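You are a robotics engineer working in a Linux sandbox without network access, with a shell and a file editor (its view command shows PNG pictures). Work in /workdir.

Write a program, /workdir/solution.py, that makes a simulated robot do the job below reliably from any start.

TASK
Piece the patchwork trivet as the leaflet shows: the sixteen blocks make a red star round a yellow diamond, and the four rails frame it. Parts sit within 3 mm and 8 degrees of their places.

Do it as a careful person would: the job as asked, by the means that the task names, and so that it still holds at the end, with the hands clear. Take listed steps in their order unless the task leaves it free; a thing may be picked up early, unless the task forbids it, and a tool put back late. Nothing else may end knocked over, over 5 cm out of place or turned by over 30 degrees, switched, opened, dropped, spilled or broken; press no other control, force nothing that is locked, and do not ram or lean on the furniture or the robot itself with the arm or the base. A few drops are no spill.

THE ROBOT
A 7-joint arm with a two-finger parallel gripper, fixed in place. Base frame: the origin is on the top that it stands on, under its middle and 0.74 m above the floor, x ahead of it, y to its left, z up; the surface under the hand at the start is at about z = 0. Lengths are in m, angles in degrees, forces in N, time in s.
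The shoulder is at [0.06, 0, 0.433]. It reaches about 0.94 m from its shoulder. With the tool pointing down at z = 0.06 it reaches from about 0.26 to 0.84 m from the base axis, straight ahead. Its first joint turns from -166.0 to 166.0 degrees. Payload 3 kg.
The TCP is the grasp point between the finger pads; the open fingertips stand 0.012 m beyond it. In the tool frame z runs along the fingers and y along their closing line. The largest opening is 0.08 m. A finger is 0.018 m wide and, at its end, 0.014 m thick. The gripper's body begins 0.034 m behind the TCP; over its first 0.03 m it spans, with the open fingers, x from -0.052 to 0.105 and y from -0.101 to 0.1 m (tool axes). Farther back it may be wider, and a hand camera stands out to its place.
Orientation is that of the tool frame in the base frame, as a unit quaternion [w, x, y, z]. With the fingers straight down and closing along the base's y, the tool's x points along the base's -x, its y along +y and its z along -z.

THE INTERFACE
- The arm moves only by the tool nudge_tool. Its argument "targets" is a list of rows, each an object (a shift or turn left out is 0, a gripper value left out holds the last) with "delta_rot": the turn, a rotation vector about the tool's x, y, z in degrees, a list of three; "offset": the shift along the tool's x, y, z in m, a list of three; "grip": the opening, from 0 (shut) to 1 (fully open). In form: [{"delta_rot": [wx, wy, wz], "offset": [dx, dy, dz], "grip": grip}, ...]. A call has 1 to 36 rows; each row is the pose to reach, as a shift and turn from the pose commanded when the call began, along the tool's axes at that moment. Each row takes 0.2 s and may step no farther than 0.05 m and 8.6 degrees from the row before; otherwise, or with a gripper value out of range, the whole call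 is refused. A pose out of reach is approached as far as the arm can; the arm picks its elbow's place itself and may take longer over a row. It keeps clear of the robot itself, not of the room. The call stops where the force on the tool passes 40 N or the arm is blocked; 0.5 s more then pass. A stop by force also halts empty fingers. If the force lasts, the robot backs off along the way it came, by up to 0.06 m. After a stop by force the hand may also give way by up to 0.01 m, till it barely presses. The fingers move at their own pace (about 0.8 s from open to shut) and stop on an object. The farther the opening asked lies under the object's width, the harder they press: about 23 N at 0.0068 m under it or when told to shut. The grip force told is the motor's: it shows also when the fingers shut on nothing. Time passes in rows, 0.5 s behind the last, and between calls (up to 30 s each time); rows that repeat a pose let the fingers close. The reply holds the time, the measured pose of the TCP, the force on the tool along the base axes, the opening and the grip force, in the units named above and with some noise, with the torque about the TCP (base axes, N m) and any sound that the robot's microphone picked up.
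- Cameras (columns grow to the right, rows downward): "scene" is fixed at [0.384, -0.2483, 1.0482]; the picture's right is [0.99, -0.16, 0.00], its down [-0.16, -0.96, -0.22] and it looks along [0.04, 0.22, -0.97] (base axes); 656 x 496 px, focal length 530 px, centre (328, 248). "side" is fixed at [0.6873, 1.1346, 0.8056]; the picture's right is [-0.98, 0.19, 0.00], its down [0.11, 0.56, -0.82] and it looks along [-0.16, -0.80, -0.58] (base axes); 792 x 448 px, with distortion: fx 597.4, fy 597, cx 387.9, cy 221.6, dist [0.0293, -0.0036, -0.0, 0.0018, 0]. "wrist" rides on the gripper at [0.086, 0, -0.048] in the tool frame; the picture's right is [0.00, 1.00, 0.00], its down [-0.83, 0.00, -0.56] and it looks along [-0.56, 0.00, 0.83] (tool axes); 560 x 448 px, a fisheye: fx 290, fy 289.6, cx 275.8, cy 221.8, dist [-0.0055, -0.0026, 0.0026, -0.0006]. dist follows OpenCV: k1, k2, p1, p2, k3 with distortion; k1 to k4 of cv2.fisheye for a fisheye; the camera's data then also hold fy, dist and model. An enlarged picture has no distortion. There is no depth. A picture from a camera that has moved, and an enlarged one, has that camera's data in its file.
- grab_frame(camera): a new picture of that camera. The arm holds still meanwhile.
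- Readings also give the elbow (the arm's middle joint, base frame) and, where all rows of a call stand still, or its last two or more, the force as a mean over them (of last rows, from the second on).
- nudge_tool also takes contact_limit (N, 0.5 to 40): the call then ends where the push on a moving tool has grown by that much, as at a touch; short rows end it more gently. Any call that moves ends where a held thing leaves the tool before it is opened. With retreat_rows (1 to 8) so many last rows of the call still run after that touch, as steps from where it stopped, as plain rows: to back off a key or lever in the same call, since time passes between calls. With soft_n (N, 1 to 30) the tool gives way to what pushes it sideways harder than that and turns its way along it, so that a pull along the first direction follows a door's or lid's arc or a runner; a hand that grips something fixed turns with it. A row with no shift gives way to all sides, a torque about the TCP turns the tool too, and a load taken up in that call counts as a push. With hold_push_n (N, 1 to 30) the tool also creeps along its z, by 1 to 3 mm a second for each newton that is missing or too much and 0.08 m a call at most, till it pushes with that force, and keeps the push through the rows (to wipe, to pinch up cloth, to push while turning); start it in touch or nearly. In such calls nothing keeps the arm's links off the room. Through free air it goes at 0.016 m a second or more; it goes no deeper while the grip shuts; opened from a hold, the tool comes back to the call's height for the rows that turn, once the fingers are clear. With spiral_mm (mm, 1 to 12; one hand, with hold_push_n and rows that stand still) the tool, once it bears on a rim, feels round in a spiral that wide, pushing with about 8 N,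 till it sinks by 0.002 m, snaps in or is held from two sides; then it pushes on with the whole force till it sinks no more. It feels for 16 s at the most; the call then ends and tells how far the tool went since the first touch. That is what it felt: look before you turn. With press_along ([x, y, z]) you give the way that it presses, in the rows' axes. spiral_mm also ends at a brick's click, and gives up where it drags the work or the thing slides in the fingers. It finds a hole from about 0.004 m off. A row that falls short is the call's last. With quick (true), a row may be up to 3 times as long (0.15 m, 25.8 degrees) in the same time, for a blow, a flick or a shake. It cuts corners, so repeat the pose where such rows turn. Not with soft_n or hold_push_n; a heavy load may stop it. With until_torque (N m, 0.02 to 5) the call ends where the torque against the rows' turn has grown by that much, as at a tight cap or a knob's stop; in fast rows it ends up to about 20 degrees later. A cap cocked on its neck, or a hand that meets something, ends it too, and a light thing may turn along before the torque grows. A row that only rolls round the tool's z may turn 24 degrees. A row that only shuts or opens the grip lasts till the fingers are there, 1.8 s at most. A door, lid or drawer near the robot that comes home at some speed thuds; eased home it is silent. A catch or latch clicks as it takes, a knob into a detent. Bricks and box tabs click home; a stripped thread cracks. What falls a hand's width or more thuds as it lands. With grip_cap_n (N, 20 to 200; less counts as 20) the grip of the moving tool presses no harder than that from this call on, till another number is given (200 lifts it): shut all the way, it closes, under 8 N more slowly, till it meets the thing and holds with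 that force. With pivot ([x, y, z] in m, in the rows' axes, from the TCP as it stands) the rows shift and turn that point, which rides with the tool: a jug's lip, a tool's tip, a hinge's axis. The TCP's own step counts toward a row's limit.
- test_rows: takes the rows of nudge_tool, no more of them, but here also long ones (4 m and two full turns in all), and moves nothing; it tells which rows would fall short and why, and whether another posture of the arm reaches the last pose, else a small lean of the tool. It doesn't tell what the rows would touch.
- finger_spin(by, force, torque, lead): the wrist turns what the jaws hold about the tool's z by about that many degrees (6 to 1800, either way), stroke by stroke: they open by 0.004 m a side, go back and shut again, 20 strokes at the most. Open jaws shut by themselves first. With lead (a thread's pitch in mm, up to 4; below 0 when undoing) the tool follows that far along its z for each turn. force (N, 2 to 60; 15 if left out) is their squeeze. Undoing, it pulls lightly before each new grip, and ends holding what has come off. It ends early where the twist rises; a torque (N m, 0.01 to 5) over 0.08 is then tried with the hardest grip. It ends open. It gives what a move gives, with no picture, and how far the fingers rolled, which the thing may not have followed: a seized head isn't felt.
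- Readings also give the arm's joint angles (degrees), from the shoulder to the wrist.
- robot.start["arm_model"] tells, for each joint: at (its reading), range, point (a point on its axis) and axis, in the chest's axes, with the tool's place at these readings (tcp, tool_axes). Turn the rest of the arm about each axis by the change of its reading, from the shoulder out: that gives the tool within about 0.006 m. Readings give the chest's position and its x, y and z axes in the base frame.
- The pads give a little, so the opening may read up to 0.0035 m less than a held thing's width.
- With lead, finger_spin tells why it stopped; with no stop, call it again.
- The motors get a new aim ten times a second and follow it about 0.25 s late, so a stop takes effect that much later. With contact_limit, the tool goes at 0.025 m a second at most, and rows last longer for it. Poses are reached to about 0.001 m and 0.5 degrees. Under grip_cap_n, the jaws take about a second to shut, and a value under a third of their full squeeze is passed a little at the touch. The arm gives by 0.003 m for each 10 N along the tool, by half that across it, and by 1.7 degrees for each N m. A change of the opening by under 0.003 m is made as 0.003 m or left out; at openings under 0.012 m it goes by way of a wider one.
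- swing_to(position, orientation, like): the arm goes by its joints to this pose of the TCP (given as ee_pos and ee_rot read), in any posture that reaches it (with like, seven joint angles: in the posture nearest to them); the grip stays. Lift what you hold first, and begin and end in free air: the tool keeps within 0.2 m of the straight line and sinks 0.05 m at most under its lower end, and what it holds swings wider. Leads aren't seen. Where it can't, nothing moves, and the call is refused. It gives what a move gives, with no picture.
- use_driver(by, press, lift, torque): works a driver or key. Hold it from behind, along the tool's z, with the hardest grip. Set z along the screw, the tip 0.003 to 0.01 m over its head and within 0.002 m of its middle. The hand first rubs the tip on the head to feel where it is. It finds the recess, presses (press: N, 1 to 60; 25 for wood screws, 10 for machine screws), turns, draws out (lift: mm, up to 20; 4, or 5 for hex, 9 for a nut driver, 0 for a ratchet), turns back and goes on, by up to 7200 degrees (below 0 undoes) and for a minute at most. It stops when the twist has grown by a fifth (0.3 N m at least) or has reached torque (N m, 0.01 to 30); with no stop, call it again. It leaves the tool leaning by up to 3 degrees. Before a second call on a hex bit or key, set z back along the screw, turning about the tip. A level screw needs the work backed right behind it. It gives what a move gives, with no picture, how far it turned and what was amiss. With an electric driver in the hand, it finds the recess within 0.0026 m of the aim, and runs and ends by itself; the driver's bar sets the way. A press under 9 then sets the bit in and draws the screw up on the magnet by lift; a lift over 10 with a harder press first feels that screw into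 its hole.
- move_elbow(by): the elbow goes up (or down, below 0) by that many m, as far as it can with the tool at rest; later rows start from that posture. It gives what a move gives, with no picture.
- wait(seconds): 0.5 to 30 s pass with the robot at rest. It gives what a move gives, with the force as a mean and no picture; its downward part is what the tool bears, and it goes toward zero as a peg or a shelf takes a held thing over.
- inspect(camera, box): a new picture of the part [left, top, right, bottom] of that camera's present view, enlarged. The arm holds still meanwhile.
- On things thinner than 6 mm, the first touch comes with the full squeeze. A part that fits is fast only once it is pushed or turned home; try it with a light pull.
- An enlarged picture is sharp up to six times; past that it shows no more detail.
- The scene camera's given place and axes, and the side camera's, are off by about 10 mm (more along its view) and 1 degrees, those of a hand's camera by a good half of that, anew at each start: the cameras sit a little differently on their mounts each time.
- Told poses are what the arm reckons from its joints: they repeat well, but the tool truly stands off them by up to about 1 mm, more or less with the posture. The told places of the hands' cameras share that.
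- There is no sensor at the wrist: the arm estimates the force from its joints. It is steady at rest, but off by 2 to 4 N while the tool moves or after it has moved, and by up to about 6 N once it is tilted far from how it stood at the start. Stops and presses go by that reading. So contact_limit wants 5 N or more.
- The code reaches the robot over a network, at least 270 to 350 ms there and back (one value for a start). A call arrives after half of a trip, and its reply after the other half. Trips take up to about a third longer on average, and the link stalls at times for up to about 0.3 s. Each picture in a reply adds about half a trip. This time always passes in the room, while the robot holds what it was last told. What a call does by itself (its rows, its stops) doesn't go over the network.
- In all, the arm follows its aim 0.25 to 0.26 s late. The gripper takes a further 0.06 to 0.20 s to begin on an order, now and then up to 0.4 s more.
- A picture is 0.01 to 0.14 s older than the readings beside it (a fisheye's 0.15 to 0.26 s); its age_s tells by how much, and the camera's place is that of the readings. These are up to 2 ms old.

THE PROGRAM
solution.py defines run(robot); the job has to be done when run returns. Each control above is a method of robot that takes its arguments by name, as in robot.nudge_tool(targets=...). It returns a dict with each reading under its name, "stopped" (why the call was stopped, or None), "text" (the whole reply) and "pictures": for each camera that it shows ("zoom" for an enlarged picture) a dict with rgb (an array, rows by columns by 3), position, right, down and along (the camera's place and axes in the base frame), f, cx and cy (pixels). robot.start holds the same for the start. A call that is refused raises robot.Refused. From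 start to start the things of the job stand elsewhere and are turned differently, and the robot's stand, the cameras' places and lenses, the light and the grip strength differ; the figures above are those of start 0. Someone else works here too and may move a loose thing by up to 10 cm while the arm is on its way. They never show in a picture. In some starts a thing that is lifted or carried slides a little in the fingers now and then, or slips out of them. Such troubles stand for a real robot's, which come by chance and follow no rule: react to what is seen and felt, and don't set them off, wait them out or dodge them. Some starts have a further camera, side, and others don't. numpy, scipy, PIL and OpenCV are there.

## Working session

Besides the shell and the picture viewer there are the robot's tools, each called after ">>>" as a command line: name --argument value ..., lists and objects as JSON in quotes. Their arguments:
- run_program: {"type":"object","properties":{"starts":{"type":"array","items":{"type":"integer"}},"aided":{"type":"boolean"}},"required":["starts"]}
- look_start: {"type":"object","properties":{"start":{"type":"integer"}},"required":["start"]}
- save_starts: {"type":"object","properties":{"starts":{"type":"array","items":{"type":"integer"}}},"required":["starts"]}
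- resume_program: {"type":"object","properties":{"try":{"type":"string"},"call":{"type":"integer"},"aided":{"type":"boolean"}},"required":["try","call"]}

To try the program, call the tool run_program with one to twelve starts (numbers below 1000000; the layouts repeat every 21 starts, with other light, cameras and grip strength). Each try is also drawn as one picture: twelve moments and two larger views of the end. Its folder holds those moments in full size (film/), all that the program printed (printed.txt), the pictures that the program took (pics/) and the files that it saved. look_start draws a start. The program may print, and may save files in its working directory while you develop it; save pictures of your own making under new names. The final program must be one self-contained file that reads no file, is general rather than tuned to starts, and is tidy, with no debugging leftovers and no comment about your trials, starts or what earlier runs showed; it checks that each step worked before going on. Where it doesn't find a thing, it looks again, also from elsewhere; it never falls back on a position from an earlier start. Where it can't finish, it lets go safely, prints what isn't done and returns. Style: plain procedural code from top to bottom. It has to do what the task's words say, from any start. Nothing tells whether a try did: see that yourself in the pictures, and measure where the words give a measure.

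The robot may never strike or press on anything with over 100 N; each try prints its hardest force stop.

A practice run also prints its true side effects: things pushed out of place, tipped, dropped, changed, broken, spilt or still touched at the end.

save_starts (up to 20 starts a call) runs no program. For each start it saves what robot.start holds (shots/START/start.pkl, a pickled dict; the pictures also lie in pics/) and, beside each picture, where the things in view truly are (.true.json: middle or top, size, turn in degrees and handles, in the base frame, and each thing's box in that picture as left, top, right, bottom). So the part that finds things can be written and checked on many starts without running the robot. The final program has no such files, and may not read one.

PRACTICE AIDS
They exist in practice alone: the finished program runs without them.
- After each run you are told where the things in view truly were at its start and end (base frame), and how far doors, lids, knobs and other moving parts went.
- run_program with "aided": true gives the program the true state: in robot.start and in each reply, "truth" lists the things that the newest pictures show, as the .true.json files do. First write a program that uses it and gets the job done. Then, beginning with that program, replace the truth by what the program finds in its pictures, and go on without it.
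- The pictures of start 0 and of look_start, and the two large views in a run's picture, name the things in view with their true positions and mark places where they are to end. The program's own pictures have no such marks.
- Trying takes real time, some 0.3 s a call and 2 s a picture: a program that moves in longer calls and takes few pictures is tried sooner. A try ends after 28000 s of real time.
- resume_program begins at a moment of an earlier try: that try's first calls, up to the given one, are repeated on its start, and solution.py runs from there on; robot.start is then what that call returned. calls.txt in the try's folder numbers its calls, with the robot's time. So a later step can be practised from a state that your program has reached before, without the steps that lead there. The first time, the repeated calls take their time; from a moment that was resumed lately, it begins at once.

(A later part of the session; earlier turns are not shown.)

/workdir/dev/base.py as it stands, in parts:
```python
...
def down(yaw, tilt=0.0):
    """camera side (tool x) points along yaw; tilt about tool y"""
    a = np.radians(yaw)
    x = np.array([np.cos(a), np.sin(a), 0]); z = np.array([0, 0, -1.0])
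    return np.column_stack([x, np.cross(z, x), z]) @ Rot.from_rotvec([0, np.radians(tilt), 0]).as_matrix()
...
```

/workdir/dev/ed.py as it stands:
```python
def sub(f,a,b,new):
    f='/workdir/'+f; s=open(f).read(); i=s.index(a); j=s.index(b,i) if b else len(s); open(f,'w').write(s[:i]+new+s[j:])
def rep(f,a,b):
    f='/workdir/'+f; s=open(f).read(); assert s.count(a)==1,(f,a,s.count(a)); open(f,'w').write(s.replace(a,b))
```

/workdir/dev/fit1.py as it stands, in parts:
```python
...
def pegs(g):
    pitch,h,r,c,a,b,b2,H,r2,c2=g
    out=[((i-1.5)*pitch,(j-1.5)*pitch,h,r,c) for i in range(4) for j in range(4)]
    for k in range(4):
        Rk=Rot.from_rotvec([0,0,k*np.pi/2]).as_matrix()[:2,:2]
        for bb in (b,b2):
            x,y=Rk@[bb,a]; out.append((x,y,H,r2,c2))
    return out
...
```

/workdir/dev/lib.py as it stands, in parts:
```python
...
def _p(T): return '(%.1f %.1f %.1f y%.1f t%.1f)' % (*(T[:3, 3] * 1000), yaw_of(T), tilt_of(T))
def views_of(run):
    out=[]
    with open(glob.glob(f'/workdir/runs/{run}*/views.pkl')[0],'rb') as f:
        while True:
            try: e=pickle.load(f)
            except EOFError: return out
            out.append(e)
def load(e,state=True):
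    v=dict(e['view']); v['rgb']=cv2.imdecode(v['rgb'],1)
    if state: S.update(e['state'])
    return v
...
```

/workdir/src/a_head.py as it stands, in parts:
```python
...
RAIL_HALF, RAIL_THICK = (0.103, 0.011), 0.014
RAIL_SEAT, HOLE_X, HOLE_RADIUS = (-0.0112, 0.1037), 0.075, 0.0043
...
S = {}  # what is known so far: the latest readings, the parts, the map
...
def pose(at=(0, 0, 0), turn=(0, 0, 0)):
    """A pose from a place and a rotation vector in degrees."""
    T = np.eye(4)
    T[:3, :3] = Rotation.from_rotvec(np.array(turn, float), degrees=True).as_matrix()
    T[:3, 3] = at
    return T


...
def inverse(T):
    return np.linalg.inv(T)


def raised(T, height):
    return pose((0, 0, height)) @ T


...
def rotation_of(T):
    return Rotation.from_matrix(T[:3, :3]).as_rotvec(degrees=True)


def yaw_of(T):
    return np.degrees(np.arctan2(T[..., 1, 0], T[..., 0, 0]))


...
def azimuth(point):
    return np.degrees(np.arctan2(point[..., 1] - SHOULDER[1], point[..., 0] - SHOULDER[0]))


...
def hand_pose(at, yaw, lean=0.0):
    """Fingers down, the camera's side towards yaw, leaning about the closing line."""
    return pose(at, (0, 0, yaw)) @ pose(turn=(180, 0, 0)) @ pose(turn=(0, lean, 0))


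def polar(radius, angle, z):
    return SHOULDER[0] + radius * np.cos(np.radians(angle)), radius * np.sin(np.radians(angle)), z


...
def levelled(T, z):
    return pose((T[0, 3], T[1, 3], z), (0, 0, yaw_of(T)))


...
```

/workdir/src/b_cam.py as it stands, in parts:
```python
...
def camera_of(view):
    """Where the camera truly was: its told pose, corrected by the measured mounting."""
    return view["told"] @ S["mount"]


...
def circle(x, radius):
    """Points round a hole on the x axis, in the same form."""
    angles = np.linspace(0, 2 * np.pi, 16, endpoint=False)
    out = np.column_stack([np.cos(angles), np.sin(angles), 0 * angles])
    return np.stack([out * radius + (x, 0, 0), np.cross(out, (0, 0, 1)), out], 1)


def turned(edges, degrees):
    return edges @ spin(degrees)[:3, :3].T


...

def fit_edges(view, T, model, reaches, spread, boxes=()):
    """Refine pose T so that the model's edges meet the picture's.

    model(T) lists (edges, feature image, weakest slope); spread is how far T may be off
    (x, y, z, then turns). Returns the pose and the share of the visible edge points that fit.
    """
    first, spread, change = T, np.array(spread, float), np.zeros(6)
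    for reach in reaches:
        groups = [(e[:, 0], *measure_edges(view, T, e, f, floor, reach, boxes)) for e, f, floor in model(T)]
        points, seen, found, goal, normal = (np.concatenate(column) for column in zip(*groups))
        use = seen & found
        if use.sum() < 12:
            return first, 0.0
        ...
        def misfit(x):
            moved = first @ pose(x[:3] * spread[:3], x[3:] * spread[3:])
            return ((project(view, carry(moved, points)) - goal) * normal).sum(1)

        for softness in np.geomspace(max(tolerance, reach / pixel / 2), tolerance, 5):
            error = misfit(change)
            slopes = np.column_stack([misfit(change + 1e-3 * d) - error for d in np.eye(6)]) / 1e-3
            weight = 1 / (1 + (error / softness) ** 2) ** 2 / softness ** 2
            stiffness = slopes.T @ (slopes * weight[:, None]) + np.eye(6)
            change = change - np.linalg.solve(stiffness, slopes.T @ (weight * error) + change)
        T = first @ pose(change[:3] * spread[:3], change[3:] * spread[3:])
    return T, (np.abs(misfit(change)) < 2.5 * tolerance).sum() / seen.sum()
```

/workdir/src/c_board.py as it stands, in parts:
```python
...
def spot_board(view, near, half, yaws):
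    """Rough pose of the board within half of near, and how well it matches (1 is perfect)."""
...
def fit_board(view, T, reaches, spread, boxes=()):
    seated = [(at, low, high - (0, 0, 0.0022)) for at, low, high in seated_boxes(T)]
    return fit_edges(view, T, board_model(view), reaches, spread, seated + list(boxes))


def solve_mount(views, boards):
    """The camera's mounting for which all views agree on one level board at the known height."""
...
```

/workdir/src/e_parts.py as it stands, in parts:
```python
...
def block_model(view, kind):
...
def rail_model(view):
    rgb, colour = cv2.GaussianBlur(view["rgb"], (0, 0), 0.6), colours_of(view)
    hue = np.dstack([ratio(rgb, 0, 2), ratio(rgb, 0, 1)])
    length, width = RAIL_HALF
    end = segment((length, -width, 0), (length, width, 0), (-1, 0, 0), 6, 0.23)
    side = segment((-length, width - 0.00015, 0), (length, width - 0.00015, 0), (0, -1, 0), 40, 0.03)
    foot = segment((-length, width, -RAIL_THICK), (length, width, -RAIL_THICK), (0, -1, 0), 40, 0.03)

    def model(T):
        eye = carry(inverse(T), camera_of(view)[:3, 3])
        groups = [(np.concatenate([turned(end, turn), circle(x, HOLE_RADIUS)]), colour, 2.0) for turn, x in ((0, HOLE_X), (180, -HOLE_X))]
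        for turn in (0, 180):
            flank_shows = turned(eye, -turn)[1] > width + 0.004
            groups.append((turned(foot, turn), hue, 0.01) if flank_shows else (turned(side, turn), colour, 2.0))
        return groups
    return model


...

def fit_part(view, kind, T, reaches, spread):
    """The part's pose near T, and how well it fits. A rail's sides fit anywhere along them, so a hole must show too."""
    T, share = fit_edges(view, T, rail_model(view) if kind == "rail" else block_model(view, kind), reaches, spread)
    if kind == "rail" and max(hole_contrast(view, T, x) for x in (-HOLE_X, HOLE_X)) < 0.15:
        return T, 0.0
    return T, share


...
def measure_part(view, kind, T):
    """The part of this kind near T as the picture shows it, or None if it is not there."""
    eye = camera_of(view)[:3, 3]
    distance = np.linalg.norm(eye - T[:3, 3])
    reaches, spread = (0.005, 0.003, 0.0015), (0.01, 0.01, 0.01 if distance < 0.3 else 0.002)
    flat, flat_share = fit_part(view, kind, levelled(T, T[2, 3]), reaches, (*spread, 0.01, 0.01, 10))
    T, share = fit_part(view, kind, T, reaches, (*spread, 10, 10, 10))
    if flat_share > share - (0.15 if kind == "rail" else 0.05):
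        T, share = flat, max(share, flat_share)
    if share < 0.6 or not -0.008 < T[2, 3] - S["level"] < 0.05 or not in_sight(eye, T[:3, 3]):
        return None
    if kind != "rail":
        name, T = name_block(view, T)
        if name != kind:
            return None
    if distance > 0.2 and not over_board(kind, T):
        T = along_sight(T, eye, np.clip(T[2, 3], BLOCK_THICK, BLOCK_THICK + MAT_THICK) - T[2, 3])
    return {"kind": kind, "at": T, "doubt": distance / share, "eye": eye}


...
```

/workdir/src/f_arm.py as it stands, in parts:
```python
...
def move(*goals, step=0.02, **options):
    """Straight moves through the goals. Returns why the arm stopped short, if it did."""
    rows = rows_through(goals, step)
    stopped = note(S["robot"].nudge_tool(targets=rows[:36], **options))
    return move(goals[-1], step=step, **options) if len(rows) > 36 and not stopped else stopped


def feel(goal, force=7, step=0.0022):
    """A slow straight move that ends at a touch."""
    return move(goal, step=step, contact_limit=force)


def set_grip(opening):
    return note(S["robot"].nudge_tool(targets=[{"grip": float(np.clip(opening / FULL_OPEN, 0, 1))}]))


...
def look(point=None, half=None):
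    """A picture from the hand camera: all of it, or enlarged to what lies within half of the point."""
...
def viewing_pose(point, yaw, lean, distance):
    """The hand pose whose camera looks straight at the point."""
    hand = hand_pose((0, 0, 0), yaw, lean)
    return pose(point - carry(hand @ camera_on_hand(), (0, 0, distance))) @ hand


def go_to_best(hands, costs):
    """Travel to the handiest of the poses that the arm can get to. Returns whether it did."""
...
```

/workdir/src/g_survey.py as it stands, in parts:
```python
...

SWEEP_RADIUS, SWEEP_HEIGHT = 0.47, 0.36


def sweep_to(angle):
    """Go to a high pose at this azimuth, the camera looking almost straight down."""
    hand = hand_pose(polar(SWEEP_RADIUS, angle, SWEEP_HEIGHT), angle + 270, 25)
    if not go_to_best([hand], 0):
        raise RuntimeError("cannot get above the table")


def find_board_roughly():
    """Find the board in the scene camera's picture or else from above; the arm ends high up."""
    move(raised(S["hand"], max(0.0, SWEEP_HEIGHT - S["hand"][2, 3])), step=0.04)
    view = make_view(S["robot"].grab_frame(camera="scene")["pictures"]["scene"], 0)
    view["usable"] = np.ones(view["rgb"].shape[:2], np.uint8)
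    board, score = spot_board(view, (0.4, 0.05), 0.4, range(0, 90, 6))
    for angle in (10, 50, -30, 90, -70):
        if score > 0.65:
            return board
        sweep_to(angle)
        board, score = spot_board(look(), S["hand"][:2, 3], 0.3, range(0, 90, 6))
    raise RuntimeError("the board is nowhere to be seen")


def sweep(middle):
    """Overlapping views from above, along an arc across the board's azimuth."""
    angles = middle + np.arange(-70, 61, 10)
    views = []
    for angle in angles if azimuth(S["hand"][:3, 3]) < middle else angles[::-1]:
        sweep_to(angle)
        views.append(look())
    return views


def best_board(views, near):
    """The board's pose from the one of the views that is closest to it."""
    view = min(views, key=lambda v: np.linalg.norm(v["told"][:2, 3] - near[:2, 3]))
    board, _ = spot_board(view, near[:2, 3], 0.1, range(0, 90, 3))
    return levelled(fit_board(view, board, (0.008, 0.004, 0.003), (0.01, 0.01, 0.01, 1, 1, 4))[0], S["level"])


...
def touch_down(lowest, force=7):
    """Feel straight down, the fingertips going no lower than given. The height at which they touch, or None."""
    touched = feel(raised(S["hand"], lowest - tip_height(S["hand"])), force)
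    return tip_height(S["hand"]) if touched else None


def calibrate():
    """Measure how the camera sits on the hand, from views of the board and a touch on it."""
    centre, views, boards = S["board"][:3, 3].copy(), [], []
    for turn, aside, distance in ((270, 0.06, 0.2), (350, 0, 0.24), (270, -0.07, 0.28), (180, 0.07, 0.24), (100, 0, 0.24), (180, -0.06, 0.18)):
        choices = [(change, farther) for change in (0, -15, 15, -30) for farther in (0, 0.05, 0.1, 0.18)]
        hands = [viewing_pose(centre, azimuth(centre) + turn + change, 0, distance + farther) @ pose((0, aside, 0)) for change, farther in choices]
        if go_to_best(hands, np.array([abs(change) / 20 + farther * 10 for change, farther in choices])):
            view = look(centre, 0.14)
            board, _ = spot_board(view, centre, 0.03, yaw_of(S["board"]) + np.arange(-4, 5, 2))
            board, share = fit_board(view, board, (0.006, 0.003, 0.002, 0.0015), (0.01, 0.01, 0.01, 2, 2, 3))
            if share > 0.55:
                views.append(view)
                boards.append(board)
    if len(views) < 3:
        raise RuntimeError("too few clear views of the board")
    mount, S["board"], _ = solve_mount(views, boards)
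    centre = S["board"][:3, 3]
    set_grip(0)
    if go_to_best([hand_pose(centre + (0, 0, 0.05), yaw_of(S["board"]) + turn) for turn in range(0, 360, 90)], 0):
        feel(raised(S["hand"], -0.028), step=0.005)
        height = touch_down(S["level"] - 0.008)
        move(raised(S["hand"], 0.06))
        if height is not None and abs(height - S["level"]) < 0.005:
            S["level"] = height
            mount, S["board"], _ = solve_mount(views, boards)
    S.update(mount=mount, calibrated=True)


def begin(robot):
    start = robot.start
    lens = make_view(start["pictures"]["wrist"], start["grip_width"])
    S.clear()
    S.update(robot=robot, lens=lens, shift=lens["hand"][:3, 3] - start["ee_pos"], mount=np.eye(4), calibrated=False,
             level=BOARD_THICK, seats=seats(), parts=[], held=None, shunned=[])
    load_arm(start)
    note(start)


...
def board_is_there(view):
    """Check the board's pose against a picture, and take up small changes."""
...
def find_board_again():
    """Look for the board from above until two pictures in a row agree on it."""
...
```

View /workdir/tmp/a.png

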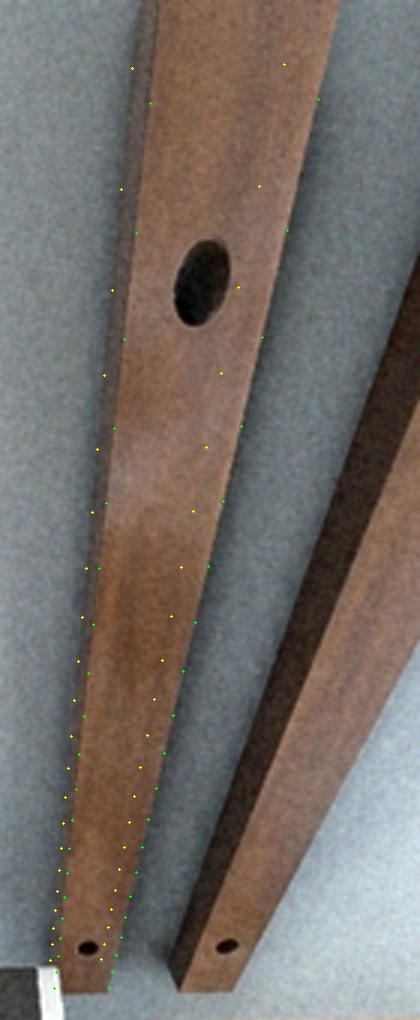

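```bash
cd /workdir && cat > dev/t48.py <<'E'
exec(open('/workdir/dev/lib.py').read())
# all rail views: shares
for run in sys.argv[1:]:
    V=views_of(run); S.update(pickle.load(open(glob.glob(f'/workdir/runs/{run}*/S.pkl')[0],'rb')))
    out=[]
    for n,e in enumerate(V):
        if e['by']=='look_at_part':
            v=load(e); pt=e['args'][0]
            part=min(S['parts'],key=lambda p:np.linalg.norm(p['at'][:3,3]-pt))
            if part['kind']!='rail': continue
            m=measure_part(v,'rail',part['at'])
            out.append('%d %s'%(n,m and _p(m['at'])+' %.2f'%(np.linalg.norm(m['eye']-part['at'][:3,3])/m['doubt'])))
    print(run,' | '.join(out))
E
python dev/t48.py 016_start0 016_start7 017_start25 020_start49; python - <<'E'
exec(open('dev/ed.py').read())
sub('src/e_parts.py','        groups = [(np.concatenate([turned(end','    return model','''        groups = []
        for turn, x in ((0, HOLE_X), (180, -HOLE_X)):
            groups.append((np.concatenate([turned(end, turn), turned(side, turn), circle(x, HOLE_RADIUS)]), colour, 2.0))
            if turned(eye, -turn)[1] > width + 0.004:
                groups.append((turned(foot, turn), hue, 0.01))
        return groups
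''')
rep('src/e_parts.py','(-length, width, -RAIL_THICK), (length, width, -RAIL_THICK), (0, -1, 0), 40,','(-length, width, -RAIL_THICK), (length, width, -RAIL_THICK), (0, -1, 0), 30,')
rep('src/e_parts.py','(*spread, 10, 10, 10))','(*spread, 0.3 if kind == "rail" else 10, 10, 10))')
E
echo; python dev/t48.py 016_start0 016_start7 017_start25 020_start49
```

```text
016_start0 75 (263.4 -176.6 22.0 y-44.8 t0.0) 0.81 | 77 (369.3 266.5 15.6 y60.1 t12.4) 0.72 | 79 None | 81 (370.7 268.7 16.9 y60.1 t0.0) 0.61 | 83 (371.1 268.4 17.3 y60.1 t0.0) 0.64 | 85 None | 87 (370.7 268.1 16.7 y60.0 t0.0) 0.61 | 89 None | 108 (373.7 268.7 17.0 y-112.9 t0.0) 0.60 | 109 (373.1 268.5 14.3 y-112.4 t0.0) 0.75 | 111 (370.4 267.5 16.0 y-120.5 t0.0) 0.67 | 113 (371.4 268.4 15.9 y-120.6 t0.0) 0.76 | 116 (371.0 268.6 17.7 y-119.4 t0.0) 0.68 | 117 (227.7 -212.5 22.1 y-44.8 t0.0) 0.85 | 121 (346.5 342.9 12.6 y60.0 t0.0) 0.63 | 123 (345.7 341.6 15.3 y60.5 t0.0) 0.70 | 125 (346.6 341.4 7.8 y60.2 t0.0) 0.65 | 127 (345.7 342.2 15.2 y60.0 t0.0) 0.61 | 129 (346.6 342.0 13.6 y59.7 t8.7) 0.78 | 131 (345.6 341.5 13.1 y60.1 t0.0) 0.70 | 133 (344.6 342.4 14.5 y59.9 t0.0) 0.66 | 135 (320.6 366.0 14.5 y29.9 t0.0) 0.65 | 141 (191.5 -247.0 21.3 y-44.7 t0.0) 0.84 | 145 (155.1 -283.6 20.9 y-44.8 t0.0) 0.82 | 152 (340.3 -117.5 21.0 y-38.4 t0.0) 0.82 | 154 (344.4 341.4 14.6 y59.9 t0.0) 0.71 | 159 (345.2 343.4 15.5 y-119.8 t0.0) 0.68 | 161 (344.4 342.1 14.9 y-120.1 t0.0) 0.69 | 163 (344.3 342.4 14.9 y-120.1 t0.0) 0.70 | 164 None | 166 (294.9 268.0 15.0 y60.1 t0.0) 0.71 | 172 None | 174 (369.3 268.8 21.3 y-30.4 t0.0) 0.93 | 176 (371.0 266.7 21.4 y-30.0 t0.0) 0.91 | 178 (372.0 266.7 21.5 y-30.3 t0.0) 0.95 | 180 (372.2 266.5 21.3 y-30.0 t0.0) 0.90 | 182 (371.6 266.8 21.5 y-30.0 t0.0) 0.95 | 184 (369.1 268.9 21.4 y-29.9 t0.0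) 0.95 | 186 (370.9 267.1 21.5 y-29.9 t0.0) 0.92 | 188 (372.4 267.7 21.7 y-30.6 t0.0) 0.92 | 192 (371.4 266.8 21.3 y-30.0 t0.0) 0.94 | 194 (370.3 266.9 21.4 y-29.8 t0.0) 0.91 | 196 (371.8 266.4 21.0 y-30.0 t0.0) 0.90 | 198 (368.8 267.3 21.5 y-30.0 t0.0) 0.95 | 200 (371.3 266.3 21.6 y-30.3 t0.0) 0.94 | 202 (370.1 266.9 21.6 y-30.0 t0.0) 0.91 | 204 (371.8 265.9 21.5 y-29.9 t0.0) 0.94 | 206 (370.1 266.6 21.5 y-30.1 t0.0) 0.92 | 208 (369.0 267.1 21.7 y-30.1 t0.0) 0.94 | 210 (369.6 266.6 21.4 y-30.1 t0.0) 0.91 | 212 (370.9 266.4 21.7 y-29.8 t0.0) 0.94 | 214 (372.6 264.9 21.4 y-29.9 t0.0) 0.91 | 216 (365.3 257.0 15.3 y-33.1 t0.0) 0.88 | 218 (372.4 266.0 21.3 y-30.2 t0.0) 0.94 | 220 (364.5 243.0 14.9 y-36.0 t0.0) 0.90 | 224 (370.0 266.1 16.4 y-30.4 t0.0) 0.76 | 226 (368.7 268.0 21.2 y149.9 t0.0) 0.91 | 228 (370.3 266.8 21.4 y149.6 t0.0) 0.93 | 230 (370.0 266.8 21.1 y150.0 t0.0) 0.91 | 232 (374.0 264.8 20.8 y150.0 t0.0) 0.91 | 234 (370.4 266.5 21.3 y150.1 t0.0) 0.91 | 236 (370.5 267.3 21.3 y149.9 t0.0) 0.95 | 238 (371.9 266.3 21.7 y149.8 t0.0) 0.93 | 240 (371.0 266.7 21.1 y149.9 t0.0) 0.90 | 242 (370.2 267.1 20.9 y149.9 t0.0) 0.89 | 244 (368.0 268.2 21.1 y149.7 t0.0) 0.94 | 246 (370.4 266.2 20.7 y150.0 t0.0) 0.91 | 248 (369.6 266.8 21.6 y150.0 t0.0) 0.93 | 250 (368.2 268.0 21.1 y149.8 t0.0) 0.93 | 252 (369.4 267.5 21.7 y149.8 t0.0) 0.94 | 254 (368.1 267.6 21.1 y150.1 t0.0) 0.91 | 256 (368.7 267.8 21.7 y149.8 t0.0) 0.95 | 258 (369.3 267.3 20.9 y150.0 t0.0) 0.89 | 260 (368.5 268.2 20.9 y149.6 t0.0) 0.90 | 262 (368.1 269.0 20.9 y149.7 t0.0) 0.90 | 264 (370.9 267.0 21.5 y149.8 t0.0) 0.90 | 266 (368.1 269.1 21.6 y150.0 t0.0) 0.94 | 268 (351.1 240.0 15.4 y-24.8 t0.0) 0.87 | 270 (372.3 266.8 21.9 y-29.7 t0.0) 0.95
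016_start7 80 (109.4 -312.1 23.8 y-41.4 t0.0) 0.81 | 82 (365.5 226.0 15.8 y30.0 t0.0) 0.68 | 84 (363.0 249.3 16.5 y29.9 t0.0) 0.79 | 86 (365.8 227.2 16.4 y29.6 t0.0) 0.72 | 88 (366.6 226.4 16.2 y29.6 t0.0) 0.74 | 90 (365.7 226.2 16.0 y29.6 t0.0) 0.71 | 92 (365.1 226.3 15.4 y29.4 t0.0) 0.65 | 94 (413.9 248.0 15.1 y59.5 t0.0) 0.84 | 96 (365.6 226.0 15.7 y29.7 t0.0) 0.65 | 98 (413.9 248.9 15.1 y59.6 t0.0) 0.77 | 100 (365.3 225.9 15.6 y29.7 t0.0) 0.70 | 122 (390.4 192.0 20.4 y-147.8 t0.0) 0.73 | 124 (365.6 226.5 15.4 y29.7 t0.0) 0.81 | 128 (182.7 -235.0 13.4 y-41.6 t0.0) 0.83 | 130 (391.2 200.7 15.1 y60.4 t0.0) 0.73 | 136 (155.4 -276.6 10.2 y-41.6 t9.5) 0.79 | 153 (142.5 -272.8 21.9 y-41.4 t0.0) 0.66 | 155 (390.6 200.6 14.7 y59.1 t0.0) 0.70 | 161 (389.2 205.0 13.7 y-121.7 t0.0) 0.80 | 163 (388.6 200.6 14.5 y-120.3 t0.0) 0.76 | 165 (390.5 202.6 17.0 y-120.0 t0.0) 0.70 | 170 (390.6 203.8 18.0 y-120.4 t9.3) 0.74 | 172 (393.7 204.5 17.0 y-122.3 t0.0) 0.63 | 174 (390.0 200.7 17.1 y-120.1 t0.0) 0.72 | 176 (390.7 201.4 17.2 y-119.8 t0.0) 0.71 | 178 (390.1 200.8 16.1 y-120.1 t0.0) 0.68 | 180 (388.8 200.7 15.0 y-120.5 t0.0) 0.75 | 185 (390.7 204.5 14.8 y-120.7 t0.0) 0.70 | 187 (389.8 200.0 17.3 y-120.2 t0.0) 0.73 | 189 (393.7 201.8 17.8 y-116.7 t0.0) 0.64 | 191 (363.4 224.0 15.5 y30.1 t0.0) 0.78 | 196 (365.1 225.5 15.8 y29.9 t0.0) 0.82 | 201 (366.9 223.5 15.5 y30.3 t0.0) 0.82 | 206 (365.5 225.7 15.8 y30.0 t0.0) 0.78 | 208 (366.0 225.9 15.9 y29.8 t0.0) 0.77 | 213 (364.4 226.9 15.8 y30.0 t0.0) 0.81 | 218 (365.4 225.7 16.0 y30.4 t0.0) 0.83 | 223 (365.6 226.0 15.5 y30.2 t0.0) 0.80 | 229 (365.3 225.6 15.5 y30.2 t0.0) 0.82 | 231 (366.3 226.1 16.0 y29.8 t0.0) 0.81 | 233 (366.2 226.0 15.8 y29.9 t0.0) 0.83 | 238 (365.3 226.1 16.1 y30.0 t0.0) 0.77 | 243 (365.6 226.0 15.4 y30.2 t0.0) 0.75 | 248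 (365.3 225.8 15.7 y30.2 t0.0) 0.76 | 253 (365.0 225.0 15.5 y30.1 t0.0) 0.78 | 258 (365.6 225.6 15.8 y30.0 t0.0) 0.78 | 260 (364.5 225.6 15.9 y30.2 t0.0) 0.82
017_start25 80 (322.8 -101.1 22.6 y-43.0 t0.0) 0.83 | 84 (287.8 -138.1 21.6 y-42.8 t0.0) 0.91 | 89 None | 91 (435.4 241.8 13.6 y-150.5 t0.0) 0.79 | 92 (435.2 241.2 16.0 y-150.5 t0.0) 0.76 | 96 (254.6 -177.1 21.3 y-42.9 t0.0) 0.90 | 102 (223.2 -215.6 18.5 y-42.9 t0.0) 0.97 | 107 (441.7 247.4 19.3 y30.0 t0.0) 0.76 | 112 (437.3 246.2 13.4 y30.1 t0.0) 0.68
020_start49 84 (233.7 -209.3 21.9 y-38.5 t0.0) 0.95 | 87 None | 89 (109.9 -309.4 22.8 y-42.1 t0.0) 0.76 | 92 (143.1 -269.4 19.8 y-42.4 t9.4) 0.85 | 93 (176.8 -232.6 21.2 y-41.7 t0.0) 0.83 | 112 (144.0 -271.3 22.7 y-41.9 t0.0) 0.82

016_start0 75 (263.4 -176.6 22.0 y-44.8 t0.0) 0.83 | 77 (369.4 266.5 15.0 y60.1 t10.3) 0.74 | 79 None | 81 None | 83 (371.1 268.4 17.3 y60.1 t0.0) 0.64 | 85 None | 87 (370.7 268.1 16.7 y60.0 t0.0) 0.61 | 89 None | 108 (373.7 268.7 17.0 y-112.9 t0.0) 0.60 | 109 (373.1 268.5 14.3 y-112.4 t0.0) 0.75 | 111 (370.4 267.5 16.0 y-120.5 t0.0) 0.67 | 113 (371.4 268.4 15.9 y-120.6 t0.0) 0.75 | 116 (371.0 268.6 17.7 y-119.4 t0.0) 0.68 | 117 (227.7 -212.5 22.1 y-44.8 t0.0) 0.85 | 121 (346.5 342.9 12.6 y60.0 t0.0) 0.63 | 123 None | 125 None | 127 (345.7 342.2 15.2 y60.0 t0.0) 0.61 | 129 None | 131 (345.6 341.5 13.1 y60.1 t0.0) 0.65 | 133 (344.6 342.4 14.5 y59.9 t0.0) 0.66 | 135 (320.6 366.0 14.5 y29.9 t0.0) 0.65 | 141 (191.5 -247.0 21.3 y-44.7 t0.0) 0.85 | 145 (155.1 -283.6 20.9 y-44.8 t0.0) 0.82 | 152 (340.3 -117.5 21.0 y-38.4 t0.0) 0.81 | 154 (344.4 341.4 14.6 y59.9 t0.0) 0.70 | 159 (345.2 343.4 15.5 y-119.8 t0.0) 0.68 | 161 (344.4 342.1 14.9 y-120.1 t0.0) 0.69 | 163 (344.3 342.4 14.9 y-120.1 t0.0) 0.69 | 164 None | 166 (294.9 268.0 15.0 y60.1 t0.0) 0.71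 | 172 None | 174 (369.3 268.8 21.4 y-30.4 t0.0) 0.92 | 176 (371.0 266.7 21.4 y-30.0 t0.0) 0.91 | 178 (372.0 266.7 21.5 y-30.3 t0.0) 0.95 | 180 (372.2 266.5 21.3 y-30.0 t0.0) 0.93 | 182 (371.6 266.8 21.5 y-30.0 t0.0) 0.95 | 184 (369.1 268.9 21.4 y-29.9 t0.0) 0.94 | 186 (370.9 267.1 21.5 y-29.9 t0.0) 0.94 | 188 (372.4 267.7 21.7 y-30.6 t0.0) 0.92 | 192 (371.4 266.8 21.3 y-30.0 t0.0) 0.94 | 194 (370.3 266.9 21.4 y-29.8 t0.0) 0.91 | 196 (371.8 266.4 21.0 y-30.0 t0.0) 0.91 | 198 (368.8 267.3 21.5 y-30.0 t0.0) 0.95 | 200 (371.3 266.3 21.6 y-30.3 t0.0) 0.94 | 202 (370.1 266.9 21.6 y-30.0 t0.0) 0.91 | 204 (371.8 265.9 21.5 y-29.9 t0.0) 0.94 | 206 (370.1 266.6 21.5 y-30.1 t0.0) 0.92 | 208 (369.0 267.1 21.7 y-30.1 t0.0) 0.94 | 210 (369.6 266.6 21.4 y-30.1 t0.0) 0.91 | 212 (370.9 266.4 21.7 y-29.8 t0.0) 0.94 | 214 (372.6 264.9 21.4 y-29.9 t0.0) 0.91 | 216 (365.3 257.0 15.3 y-33.1 t0.0) 0.88 | 218 (372.4 266.0 21.3 y-30.2 t0.0) 0.94 | 220 (364.5 243.0 14.9 y-36.0 t0.0) 0.90 | 224 (370.0 266.1 16.4 y-30.4 t0.0) 0.69 | 226 (368.7 268.0 21.2 y149.9 t0.0) 0.91 | 228 (370.3 266.8 21.4 y149.6 t0.0) 0.93 | 230 (370.0 266.8 21.1 y150.0 t0.0) 0.90 | 232 (374.0 264.8 20.8 y150.0 t0.0) 0.91 | 234 (370.4 266.5 21.3 y150.1 t0.0) 0.91 | 236 (370.5 267.3 21.3 y149.9 t0.0) 0.94 | 238 (371.9 266.3 21.6 y149.8 t0.0) 0.91 | 240 (371.0 266.7 21.1 y149.9 t0.0) 0.91 | 242 (370.2 267.1 20.9 y149.9 t0.0) 0.89 | 244 (368.0 268.2 21.1 y149.7 t0.0) 0.94 | 246 (370.4 266.2 20.7 y150.0 t0.0) 0.93 | 248 (369.6 266.8 21.6 y150.0 t0.0) 0.93 | 250 (368.2 268.0 21.1 y149.8 t0.0) 0.93 | 252 (369.4 267.5 21.7 y149.8 t0.0) 0.94 | 254 (368.1 267.6 21.1 y150.1 t0.0) 0.91 | 256 (368.7 267.8 21.7 y149.8 t0.0) 0.95 | 258 (369.3 267.3 20.9 y150.0 t0.0) 0.89 | 260 (368.5 268.2 20.9 y149.6 t0.0) 0.90 | 262 (368.1 269.0 20.9 y149.7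 t0.0) 0.90 | 264 (370.9 267.0 21.5 y149.8 t0.0) 0.91 | 266 (368.1 269.1 21.6 y150.0 t0.0) 0.94 | 268 (351.1 240.0 15.4 y-24.8 t0.0) 0.85 | 270 (372.3 266.8 22.0 y-29.7 t0.0) 0.92
016_start7 80 (109.4 -312.1 23.8 y-41.4 t0.0) 0.79 | 82 (365.5 226.0 15.8 y30.0 t0.0) 0.68 | 84 (363.0 249.3 16.5 y29.9 t0.0) 0.79 | 86 (365.8 227.2 16.4 y29.6 t0.0) 0.72 | 88 (366.6 226.4 16.2 y29.6 t0.0) 0.74 | 90 (365.7 226.2 16.0 y29.6 t0.0) 0.71 | 92 (365.1 226.3 15.3 y29.4 t0.0) 0.64 | 94 (413.9 248.0 15.1 y59.5 t0.0) 0.84 | 96 (365.6 226.0 15.7 y29.7 t0.0) 0.65 | 98 (413.9 248.9 15.1 y59.6 t0.0) 0.77 | 100 (365.3 225.9 15.6 y29.7 t0.0) 0.70 | 122 (390.4 192.0 20.4 y-147.8 t0.0) 0.73 | 124 (365.6 226.5 15.4 y29.7 t0.0) 0.81 | 128 (177.4 -235.2 21.6 y-41.6 t0.0) 0.69 | 130 (391.2 200.7 15.1 y60.4 t0.0) 0.73 | 136 (144.0 -274.0 21.2 y-41.2 t0.0) 0.82 | 153 (142.4 -272.9 22.1 y-41.4 t0.0) 0.76 | 155 (390.6 200.6 14.7 y59.1 t0.0) 0.72 | 161 (389.2 205.0 13.7 y-121.7 t0.0) 0.80 | 163 (388.6 200.6 14.5 y-120.3 t0.0) 0.77 | 165 (390.5 202.6 17.0 y-120.0 t0.0) 0.65 | 170 (390.5 203.4 16.1 y-120.4 t3.3) 0.69 | 172 (393.7 204.5 17.0 y-122.3 t0.0) 0.63 | 174 (390.0 200.7 17.1 y-120.1 t0.0) 0.63 | 176 (390.7 201.4 17.2 y-119.8 t0.0) 0.64 | 178 (390.1 200.8 16.1 y-120.1 t0.0) 0.68 | 180 (388.8 200.7 15.0 y-120.5 t0.0) 0.75 | 185 (390.7 204.5 14.8 y-120.7 t0.0) 0.70 | 187 (389.8 200.0 17.3 y-120.2 t0.0) 0.74 | 189 (393.7 201.8 17.8 y-116.7 t0.0) 0.64 | 191 (363.4 224.0 15.5 y30.1 t0.0) 0.78 | 196 (365.1 225.5 15.8 y29.9 t0.0) 0.82 | 201 (366.9 223.5 15.5 y30.3 t0.0) 0.82 | 206 (365.5 225.7 15.8 y30.0 t0.0) 0.78 | 208 (366.0 225.9 15.9 y29.8 t0.0) 0.77 | 213 (364.4 226.9 15.8 y30.0 t0.0) 0.81 | 218 (365.4 225.7 16.0 y30.4 t0.0) 0.83 | 223 (365.6 226.0 15.5 y30.2 t0.0) 0.80 | 229 (365.3 225.6 15.5 y30.2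 t0.0) 0.82 | 231 (366.3 226.1 16.0 y29.8 t0.0) 0.81 | 233 (366.2 226.0 15.8 y29.9 t0.0) 0.83 | 238 (365.3 226.1 16.1 y30.0 t0.0) 0.77 | 243 (365.6 226.0 15.4 y30.2 t0.0) 0.74 | 248 (365.3 225.8 15.7 y30.2 t0.0) 0.76 | 253 (365.0 225.0 15.5 y30.1 t0.0) 0.78 | 258 (365.6 225.6 15.8 y30.0 t0.0) 0.78 | 260 (364.5 225.6 15.9 y30.2 t0.0) 0.82
017_start25 80 (322.7 -101.1 22.3 y-43.1 t0.0) 0.87 | 84 (287.8 -138.1 21.6 y-42.8 t0.0) 0.91 | 89 None | 91 (435.4 241.8 13.6 y-150.5 t0.0) 0.79 | 92 (435.2 241.2 16.0 y-150.5 t0.0) 0.76 | 96 (254.6 -177.1 21.3 y-42.9 t0.0) 0.90 | 102 (220.9 -214.5 20.8 y-42.8 t0.0) 0.83 | 107 (441.7 247.4 19.3 y30.0 t0.0) 0.76 | 112 (437.3 246.2 13.4 y30.1 t0.0) 0.69
020_start49 84 (233.7 -209.3 21.9 y-38.5 t0.0) 0.95 | 87 (144.3 -270.9 21.8 y-41.6 t0.0) 0.67 | 89 (109.9 -309.4 22.8 y-42.1 t0.0) 0.77 | 92 (144.3 -270.9 21.8 y-41.7 t0.0) 0.61 | 93 (176.8 -232.6 21.2 y-41.7 t0.0) 0.83 | 112 (144.0 -271.3 22.7 y-41.9 t0.0) 0.82
```

```bash
cd /workdir && python dev/t46.py 016_start0 77 79 85 123 129 164 | cut -c1-170
```

```text
77 rail (370.5 267.8 14.6 y59.8 t0.0) flat (369.9 266.4 12.7 y59.8 t0.0) 0.41 free (369.3 266.5 15.6 y60.1 t12.4) 0.72 [1.4, 0.0] []
79 rail (370.7 268.2 14.4 y60.0 t0.0) flat (370.6 269.0 17.7 y60.3 t0.0) 0.54 free (370.2 268.5 17.7 y60.2 t2.0) 0.57 [0.69, 0.0] []
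85 rail (370.6 268.0 10.4 y60.3 t0.0) flat (371.2 267.8 15.7 y59.9 t0.0) 0.58 free (371.1 267.6 17.7 y59.9 t2.0) 0.57 [0.74, 0.0] []
123 rail (345.1 341.3 12.7 y60.3 t0.0) flat (345.7 341.6 15.3 y60.5 t0.0) 0.55 free (345.1 340.7 15.3 y61.0 t4.1) 0.68 [1.03, 0.0] []
129 rail (345.7 342.1 11.1 y59.8 t0.0) flat (346.5 342.4 12.7 y59.8 t0.0) 0.54 free (348.4 343.8 15.0 y59.5 t13.4) 0.71 [1.56, 0.0] []
164 rail (342.4 340.1 12.1 y-120.1 t3.3) flat (344.1 342.2 11.7 y-120.1 t0.0) 0.56 free (344.1 342.8 15.7 y-119.9 t4.0) 0.53 [0.0, 1.44] []
```

View /workdir/tmp/a.png

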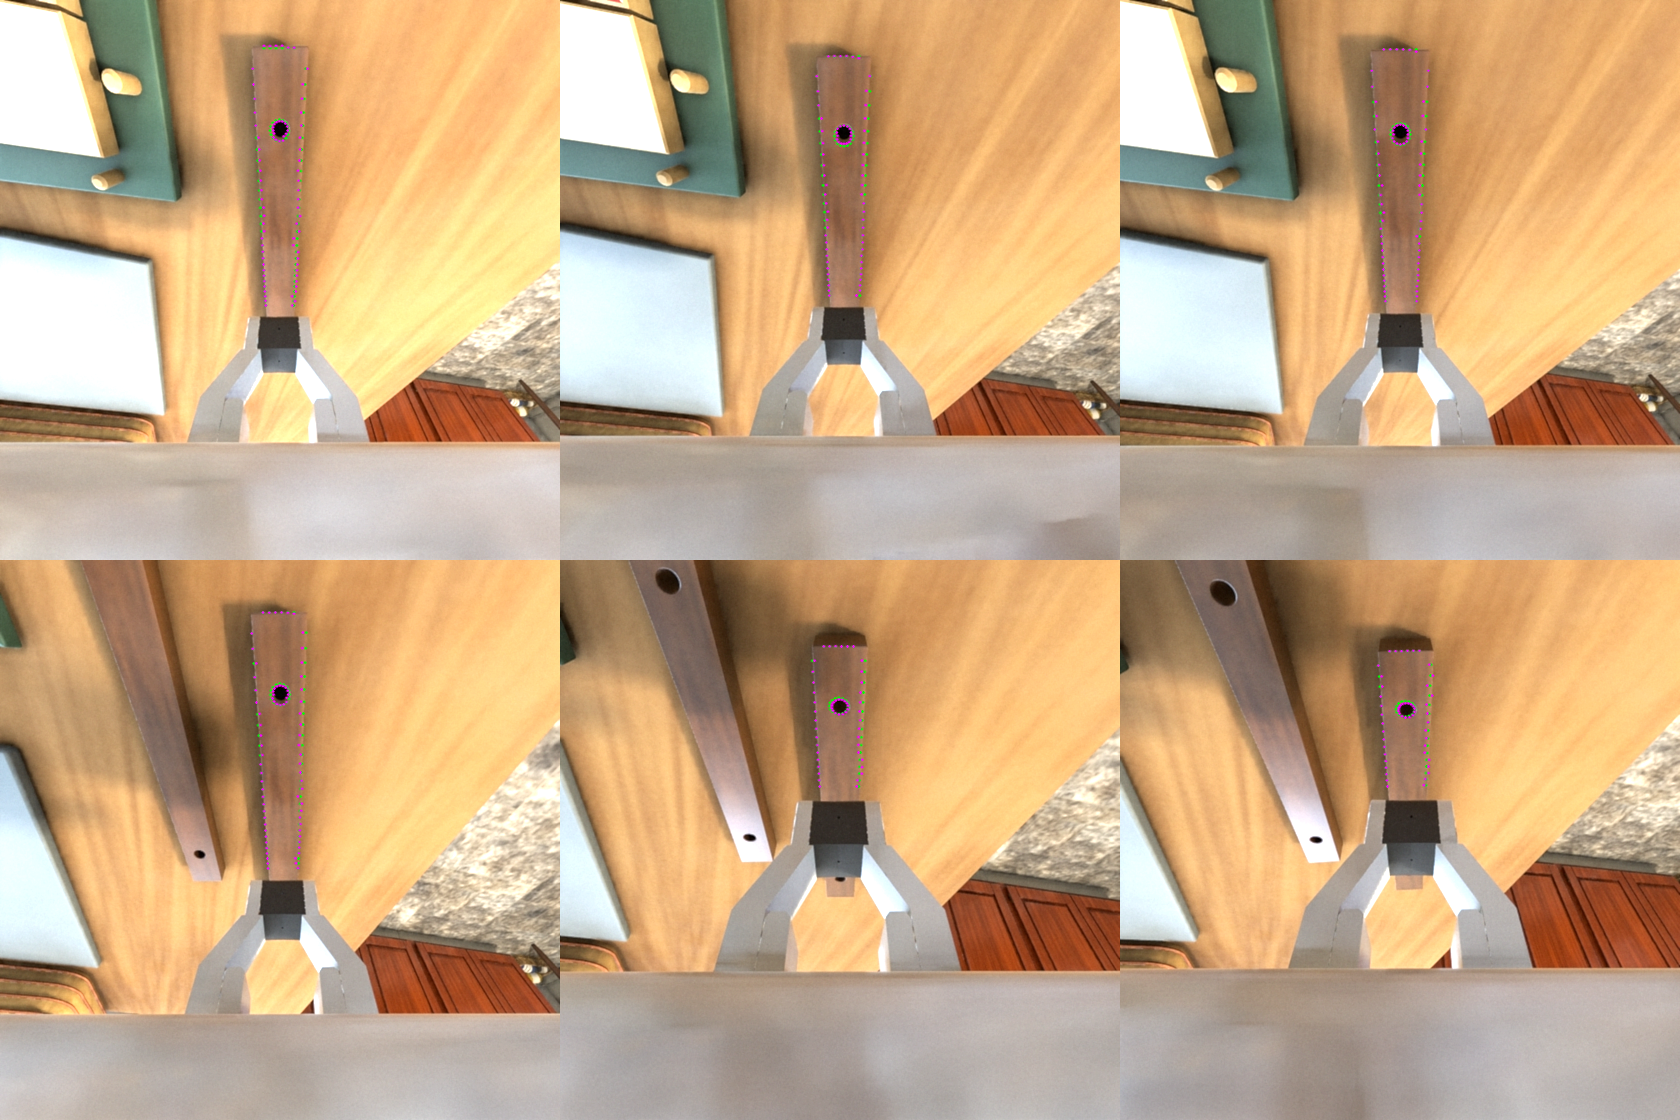

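```bash
cd /workdir && python - <<'E'
exec(open('dev/ed.py').read())
rep('src/b_cam.py','def fit_edges(view, T, model, reaches, spread, boxes=()):','def fit_edges(view, T, model, reaches, spread, boxes=(), slack=0.0002):')
rep('src/b_cam.py','''Returns the pose and the share of the visible edge points that fit.''','''Returns the pose and the share of the visible edge points that fit to within slack.''')
rep('src/b_cam.py','(np.abs(misfit(change)) < 2.5 * tolerance).sum()','(np.abs(misfit(change)) < max(1.25, slack / pixel)).sum()')
rep('src/e_parts.py','def fit_part(view, kind, T, reaches, spread):','def fit_part(view, kind, T, reaches, spread, slack=0.0002):')
rep('src/e_parts.py','else block_model(view, kind), reaches, spread)','else block_model(view, kind), reaches, spread, (), slack)')
sub('src/e_parts.py','    flat, flat_share = fit_part','    if flat_share','''    roll, slack = (0.3, 0.0008) if kind == "rail" else (10, 0.0004)
    flat, flat_share = fit_part(view, kind, levelled(T, T[2, 3]), reaches, (*spread, 0.01, 0.01, 10), slack)
    T, share = fit_part(view, kind, T, reaches, (*spread, roll, 10, 10), slack)
''')
# sweep
sub('src/g_survey.py','def sweep_to','def find_board_roughly','''def sweep_to(angle):
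    """Go to a high pose at this azimuth, the camera looking almost straight down. Returns whether the arm got there."""
    return go_to_best([hand_pose(polar(SWEEP_RADIUS, angle, SWEEP_HEIGHT), angle + 270, 25)], 0)


''')
rep('src/g_survey.py','SWEEP_RADIUS, SWEEP_HEIGHT = 0.47, 0.36','SWEEP_RADIUS, SWEEP_HEIGHT, SWEEP_END = 0.47, 0.36, 100  # beyond that azimuth a post stands on the plate')
sub('src/g_survey.py','    for angle in (10, 50, -30, 90, -70):','def best_board','''    for angle in (10, 50, -30, 90, -70):
        if score < 0.65 and sweep_to(angle):
            board, score = spot_board(look(), S["hand"][:2, 3], 0.3, range(0, 90, 6))
    if score < 0.65:
        raise RuntimeError("the board is nowhere to be seen")
    return board


def sweep(middle):
    """Overlapping views from above, along an arc across the board's azimuth."""
    angles = np.arange(min(middle + 60, SWEEP_END), middle - 75, -10)
    views = [look() for angle in angles[::-1 if azimuth(S["hand"][:3, 3]) < middle else 1] if sweep_to(angle)]
    if len(views) < 5:
        raise RuntimeError("cannot get above the table")
    return views


''')
sub('src/g_survey.py','def calibrate','def begin','''def view_board_all_round():
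    """Close views of the board from several sides, and its pose in each."""
    views, boards = [], []
    for turn, aside, distance in ((270, 0.06, 0.2), (350, 0, 0.24), (270, -0.07, 0.28), (180, 0.07, 0.24), (100, 0, 0.24), (180, -0.06, 0.18)):
        centre = S["board"][:3, 3]
        choices = [(change, farther) for change in (0, -15, 15, -30) for farther in (0, 0.05, 0.1, 0.18)]
        hands = [viewing_pose(centre, azimuth(centre) + turn + change, 0, distance + farther) @ pose((0, aside, 0)) for change, farther in choices]
        if go_to_best(hands, np.array([abs(change) / 20 + farther * 10 for change, farther in choices])):
            view = look(centre, 0.14)
            board, score = spot_board(view, centre, 0.12, yaw_of(S["board"]) + np.arange(-30, 31, 2))
            board, share = fit_board(view, board, (0.006, 0.003, 0.002, 0.0015), (0.01, 0.01, 0.01, 2, 2, 3))
            if score > 0.3 and share > 0.55:
                views.append(view)
                boards.append(board)
                S["board"] = levelled(board, S["level"])
    return views, boards


def feel_level():
    """Measure the height of the board's face by a touch between its pegs."""
    set_grip(0)
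    for attempt in range(3):
        above = S["board"][:3, 3] + (0, 0, 0.05)
        if go_to_best([hand_pose(above, yaw_of(S["board"]) + turn) for turn in range(0, 360, 90)], 0) and board_is_there(look()):
            feel(raised(S["hand"], -0.028), step=0.005)
            height = touch_down(S["level"] - 0.008)
            move(raised(S["hand"], 0.06))
            if height is not None and abs(height - S["level"]) < 0.004:
                S["level"] = height
                return
        find_board_again()


def calibrate():
    """Measure how the camera sits on the hand. The views must agree, which they do only if the board has stayed put."""
    for attempt in range(4):
        views, boards = view_board_all_round()
        if len(views) < 4:
            continue
        mount, board, error = solve_mount(views, boards)
        if error < 0.0009:
            boards = [view["told"] @ mount @ inverse(camera_of(view)) @ T for view, T in zip(views, boards)]
            S.update(mount=mount, board=board, calibrated=True)
            feel_level()
            S["mount"] = solve_mount(views, boards)[0]
            return find_board_again()
    raise RuntimeError("the views of the board do not agree")


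''')
E
cat > dev/t49.py <<'E'
exec(open('/workdir/dev/lib.py').read())
for run in sys.argv[1:]:
    V=views_of(run); views=[];boards=[];o=[]
    for n,e in enumerate(V):
        if e['by'] in('calibrate','view_board_all_round'):
            v=load(e); centre=S['board'][:3,3]; t=time.time()
            board, score = spot_board(v, centre, 0.12, yaw_of(S["board"]) + np.arange(-30, 31, 2))
            board, share = fit_board(v, board, (0.006, 0.003, 0.002, 0.0015), (0.01, 0.01, 0.01, 2, 2, 3))
            o.append('%.2f/%.2f'%(score,share))
            if share>.55: views.append(v);boards.append(board)
    if len(views)>2:
        m,b,err=solve_mount(views,boards); print(run,o,'%.2f mm'%(err*1000),m[:3,3]*1000,rotation_of(m).round(2).tolist(),'%.2f'%(time.time()-t))
E
python dev/t49.py 007_start14 007_start20 007_start4 007_start7 016_start0 016_start7 017_start25 017_start28 020_start49; python dev/t48.py 016_start0 016_start7 017_start25 020_start49 | tr '|' '\n' | awk '{print $NF}' | sort | uniq -c | head -12 | paste -s
```

```text
      3 0.61	      1 0.62	      4 0.63	      3 0.64	      4 0.65	      1 0.66	      3 0.67	      6 0.68	      4 0.69	      4 0.70	      1 0.71	      2 0.72Traceback (most recent call last):
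  File "/workdir/dev/t49.py", line 3, in <module>
    V=views_of(run); views=[];boards=[];o=[]
  File "<string>", line 8, in views_of
IndexError: list index out of range
```

```bash
cd /workdir && python dev/t49.py 014_start0 015_start0 015_start7 016_start0 016_start7 017_start25 017_start28 020_start49; python dev/t48.py 016_start0 016_start7 017_start25 020_start49 | tr '|' '\n' | grep None | paste -s; python dev/t48.py 016_start0 | cut -c1-700
```

```text
014_start0 ['0.80/0.87', '0.85/0.91', '0.84/0.90', '0.84/0.93', '0.86/0.91', '0.79/0.89'] 0.29 mm [ 0.7  4.5 -1.9] [0.14, -0.1, 0.03] 0.13
015_start0 ['0.80/0.88', '0.85/0.90', '0.84/0.88', '0.85/0.93', '0.86/0.91', '0.79/0.89'] 0.29 mm [ 0.7  4.5 -1.9] [0.15, -0.11, 0.05] 0.11
015_start7 ['0.82/0.89', '0.86/0.95', '0.84/0.92', '0.84/0.93', '0.87/0.92', '0.76/0.92'] 0.33 mm [-5.3 -1.9 10.1] [-0.04, 0.03, 0.14] 0.11
016_start0 ['0.81/0.86', '0.85/0.90', '0.84/0.88', '0.85/0.93', '0.85/0.91', '0.79/0.90'] 0.27 mm [ 0.6  4.5 -1.9] [0.13, -0.07, 0.01] 0.10
016_start7 ['0.82/0.90', '0.86/0.95', '0.84/0.92', '0.84/0.93', '0.87/0.92', '0.77/0.92'] 0.30 mm [-5.2 -1.9 10.2] [-0.05, -0.0, 0.17] 0.11
017_start25 ['0.77/0.88', '0.88/0.90', '0.89/0.91', '0.86/0.93', '0.89/0.90', '0.75/0.88'] 0.21 mm [-5.5 -2.5  5.9] [-0.41, 0.01, 0.13] 0.11
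017_start28 ['0.83/0.89', '0.88/0.94', '0.88/0.91', '0.85/0.91', '0.88/0.90', '0.81/0.91'] 0.29 mm [ 2.8 -3.3  6.8] [0.01, 0.39, -0.26] 0.11
020_start49 ['0.79/0.90', '0.83/0.94', '0.84/0.88', '0.82/0.93', '0.85/0.90', '0.75/0.93'] 0.29 mm [-0.3 -1.4 -7.4] [-0.2, -0.32, 0.55] 0.11
 89 None 	 125 None 	 89 None 
016_start0 75 (263.4 -176.6 22.0 y-44.8 t0.0) 0.83 | 77 (369.4 266.5 15.0 y60.1 t10.3) 0.75 | 79 (370.6 269.0 17.7 y60.3 t0.0) 0.61 | 81 (370.7 268.7 16.9 y60.1 t0.0) 0.68 | 83 (371.1 268.4 17.3 y60.1 t0.0) 0.68 | 85 (371.2 267.8 15.7 y59.9 t0.0) 0.67 | 87 (370.7 268.1 16.7 y60.0 t0.0) 0.67 | 89 None | 108 (373.7 268.7 17.0 y-112.9 t0.0) 0.63 | 109 (373.1 268.5 14.3 y-112.4 t0.0) 0.86 | 111 (370.4 267.5 16.0 y-120.5 t0.0) 0.69 | 113 (371.4 268.4 15.9 y-120.6 t0.0) 0.76 | 116 (371.0 268.6 17.7 y-119.4 t0.0) 0.68 | 117 (227.7 -212.5 22.1 y-44.8 t0.0) 0.85 | 121 (346.5 342.9 12.6 y60.0 t0.0) 0.63 | 123 (345.7 341.6 15.3 y60.5 t0.0) 0.62 | 125 None | 127 (345.7 342.2 15.2 y60.0 t0.0) 0.66 | 129 
```

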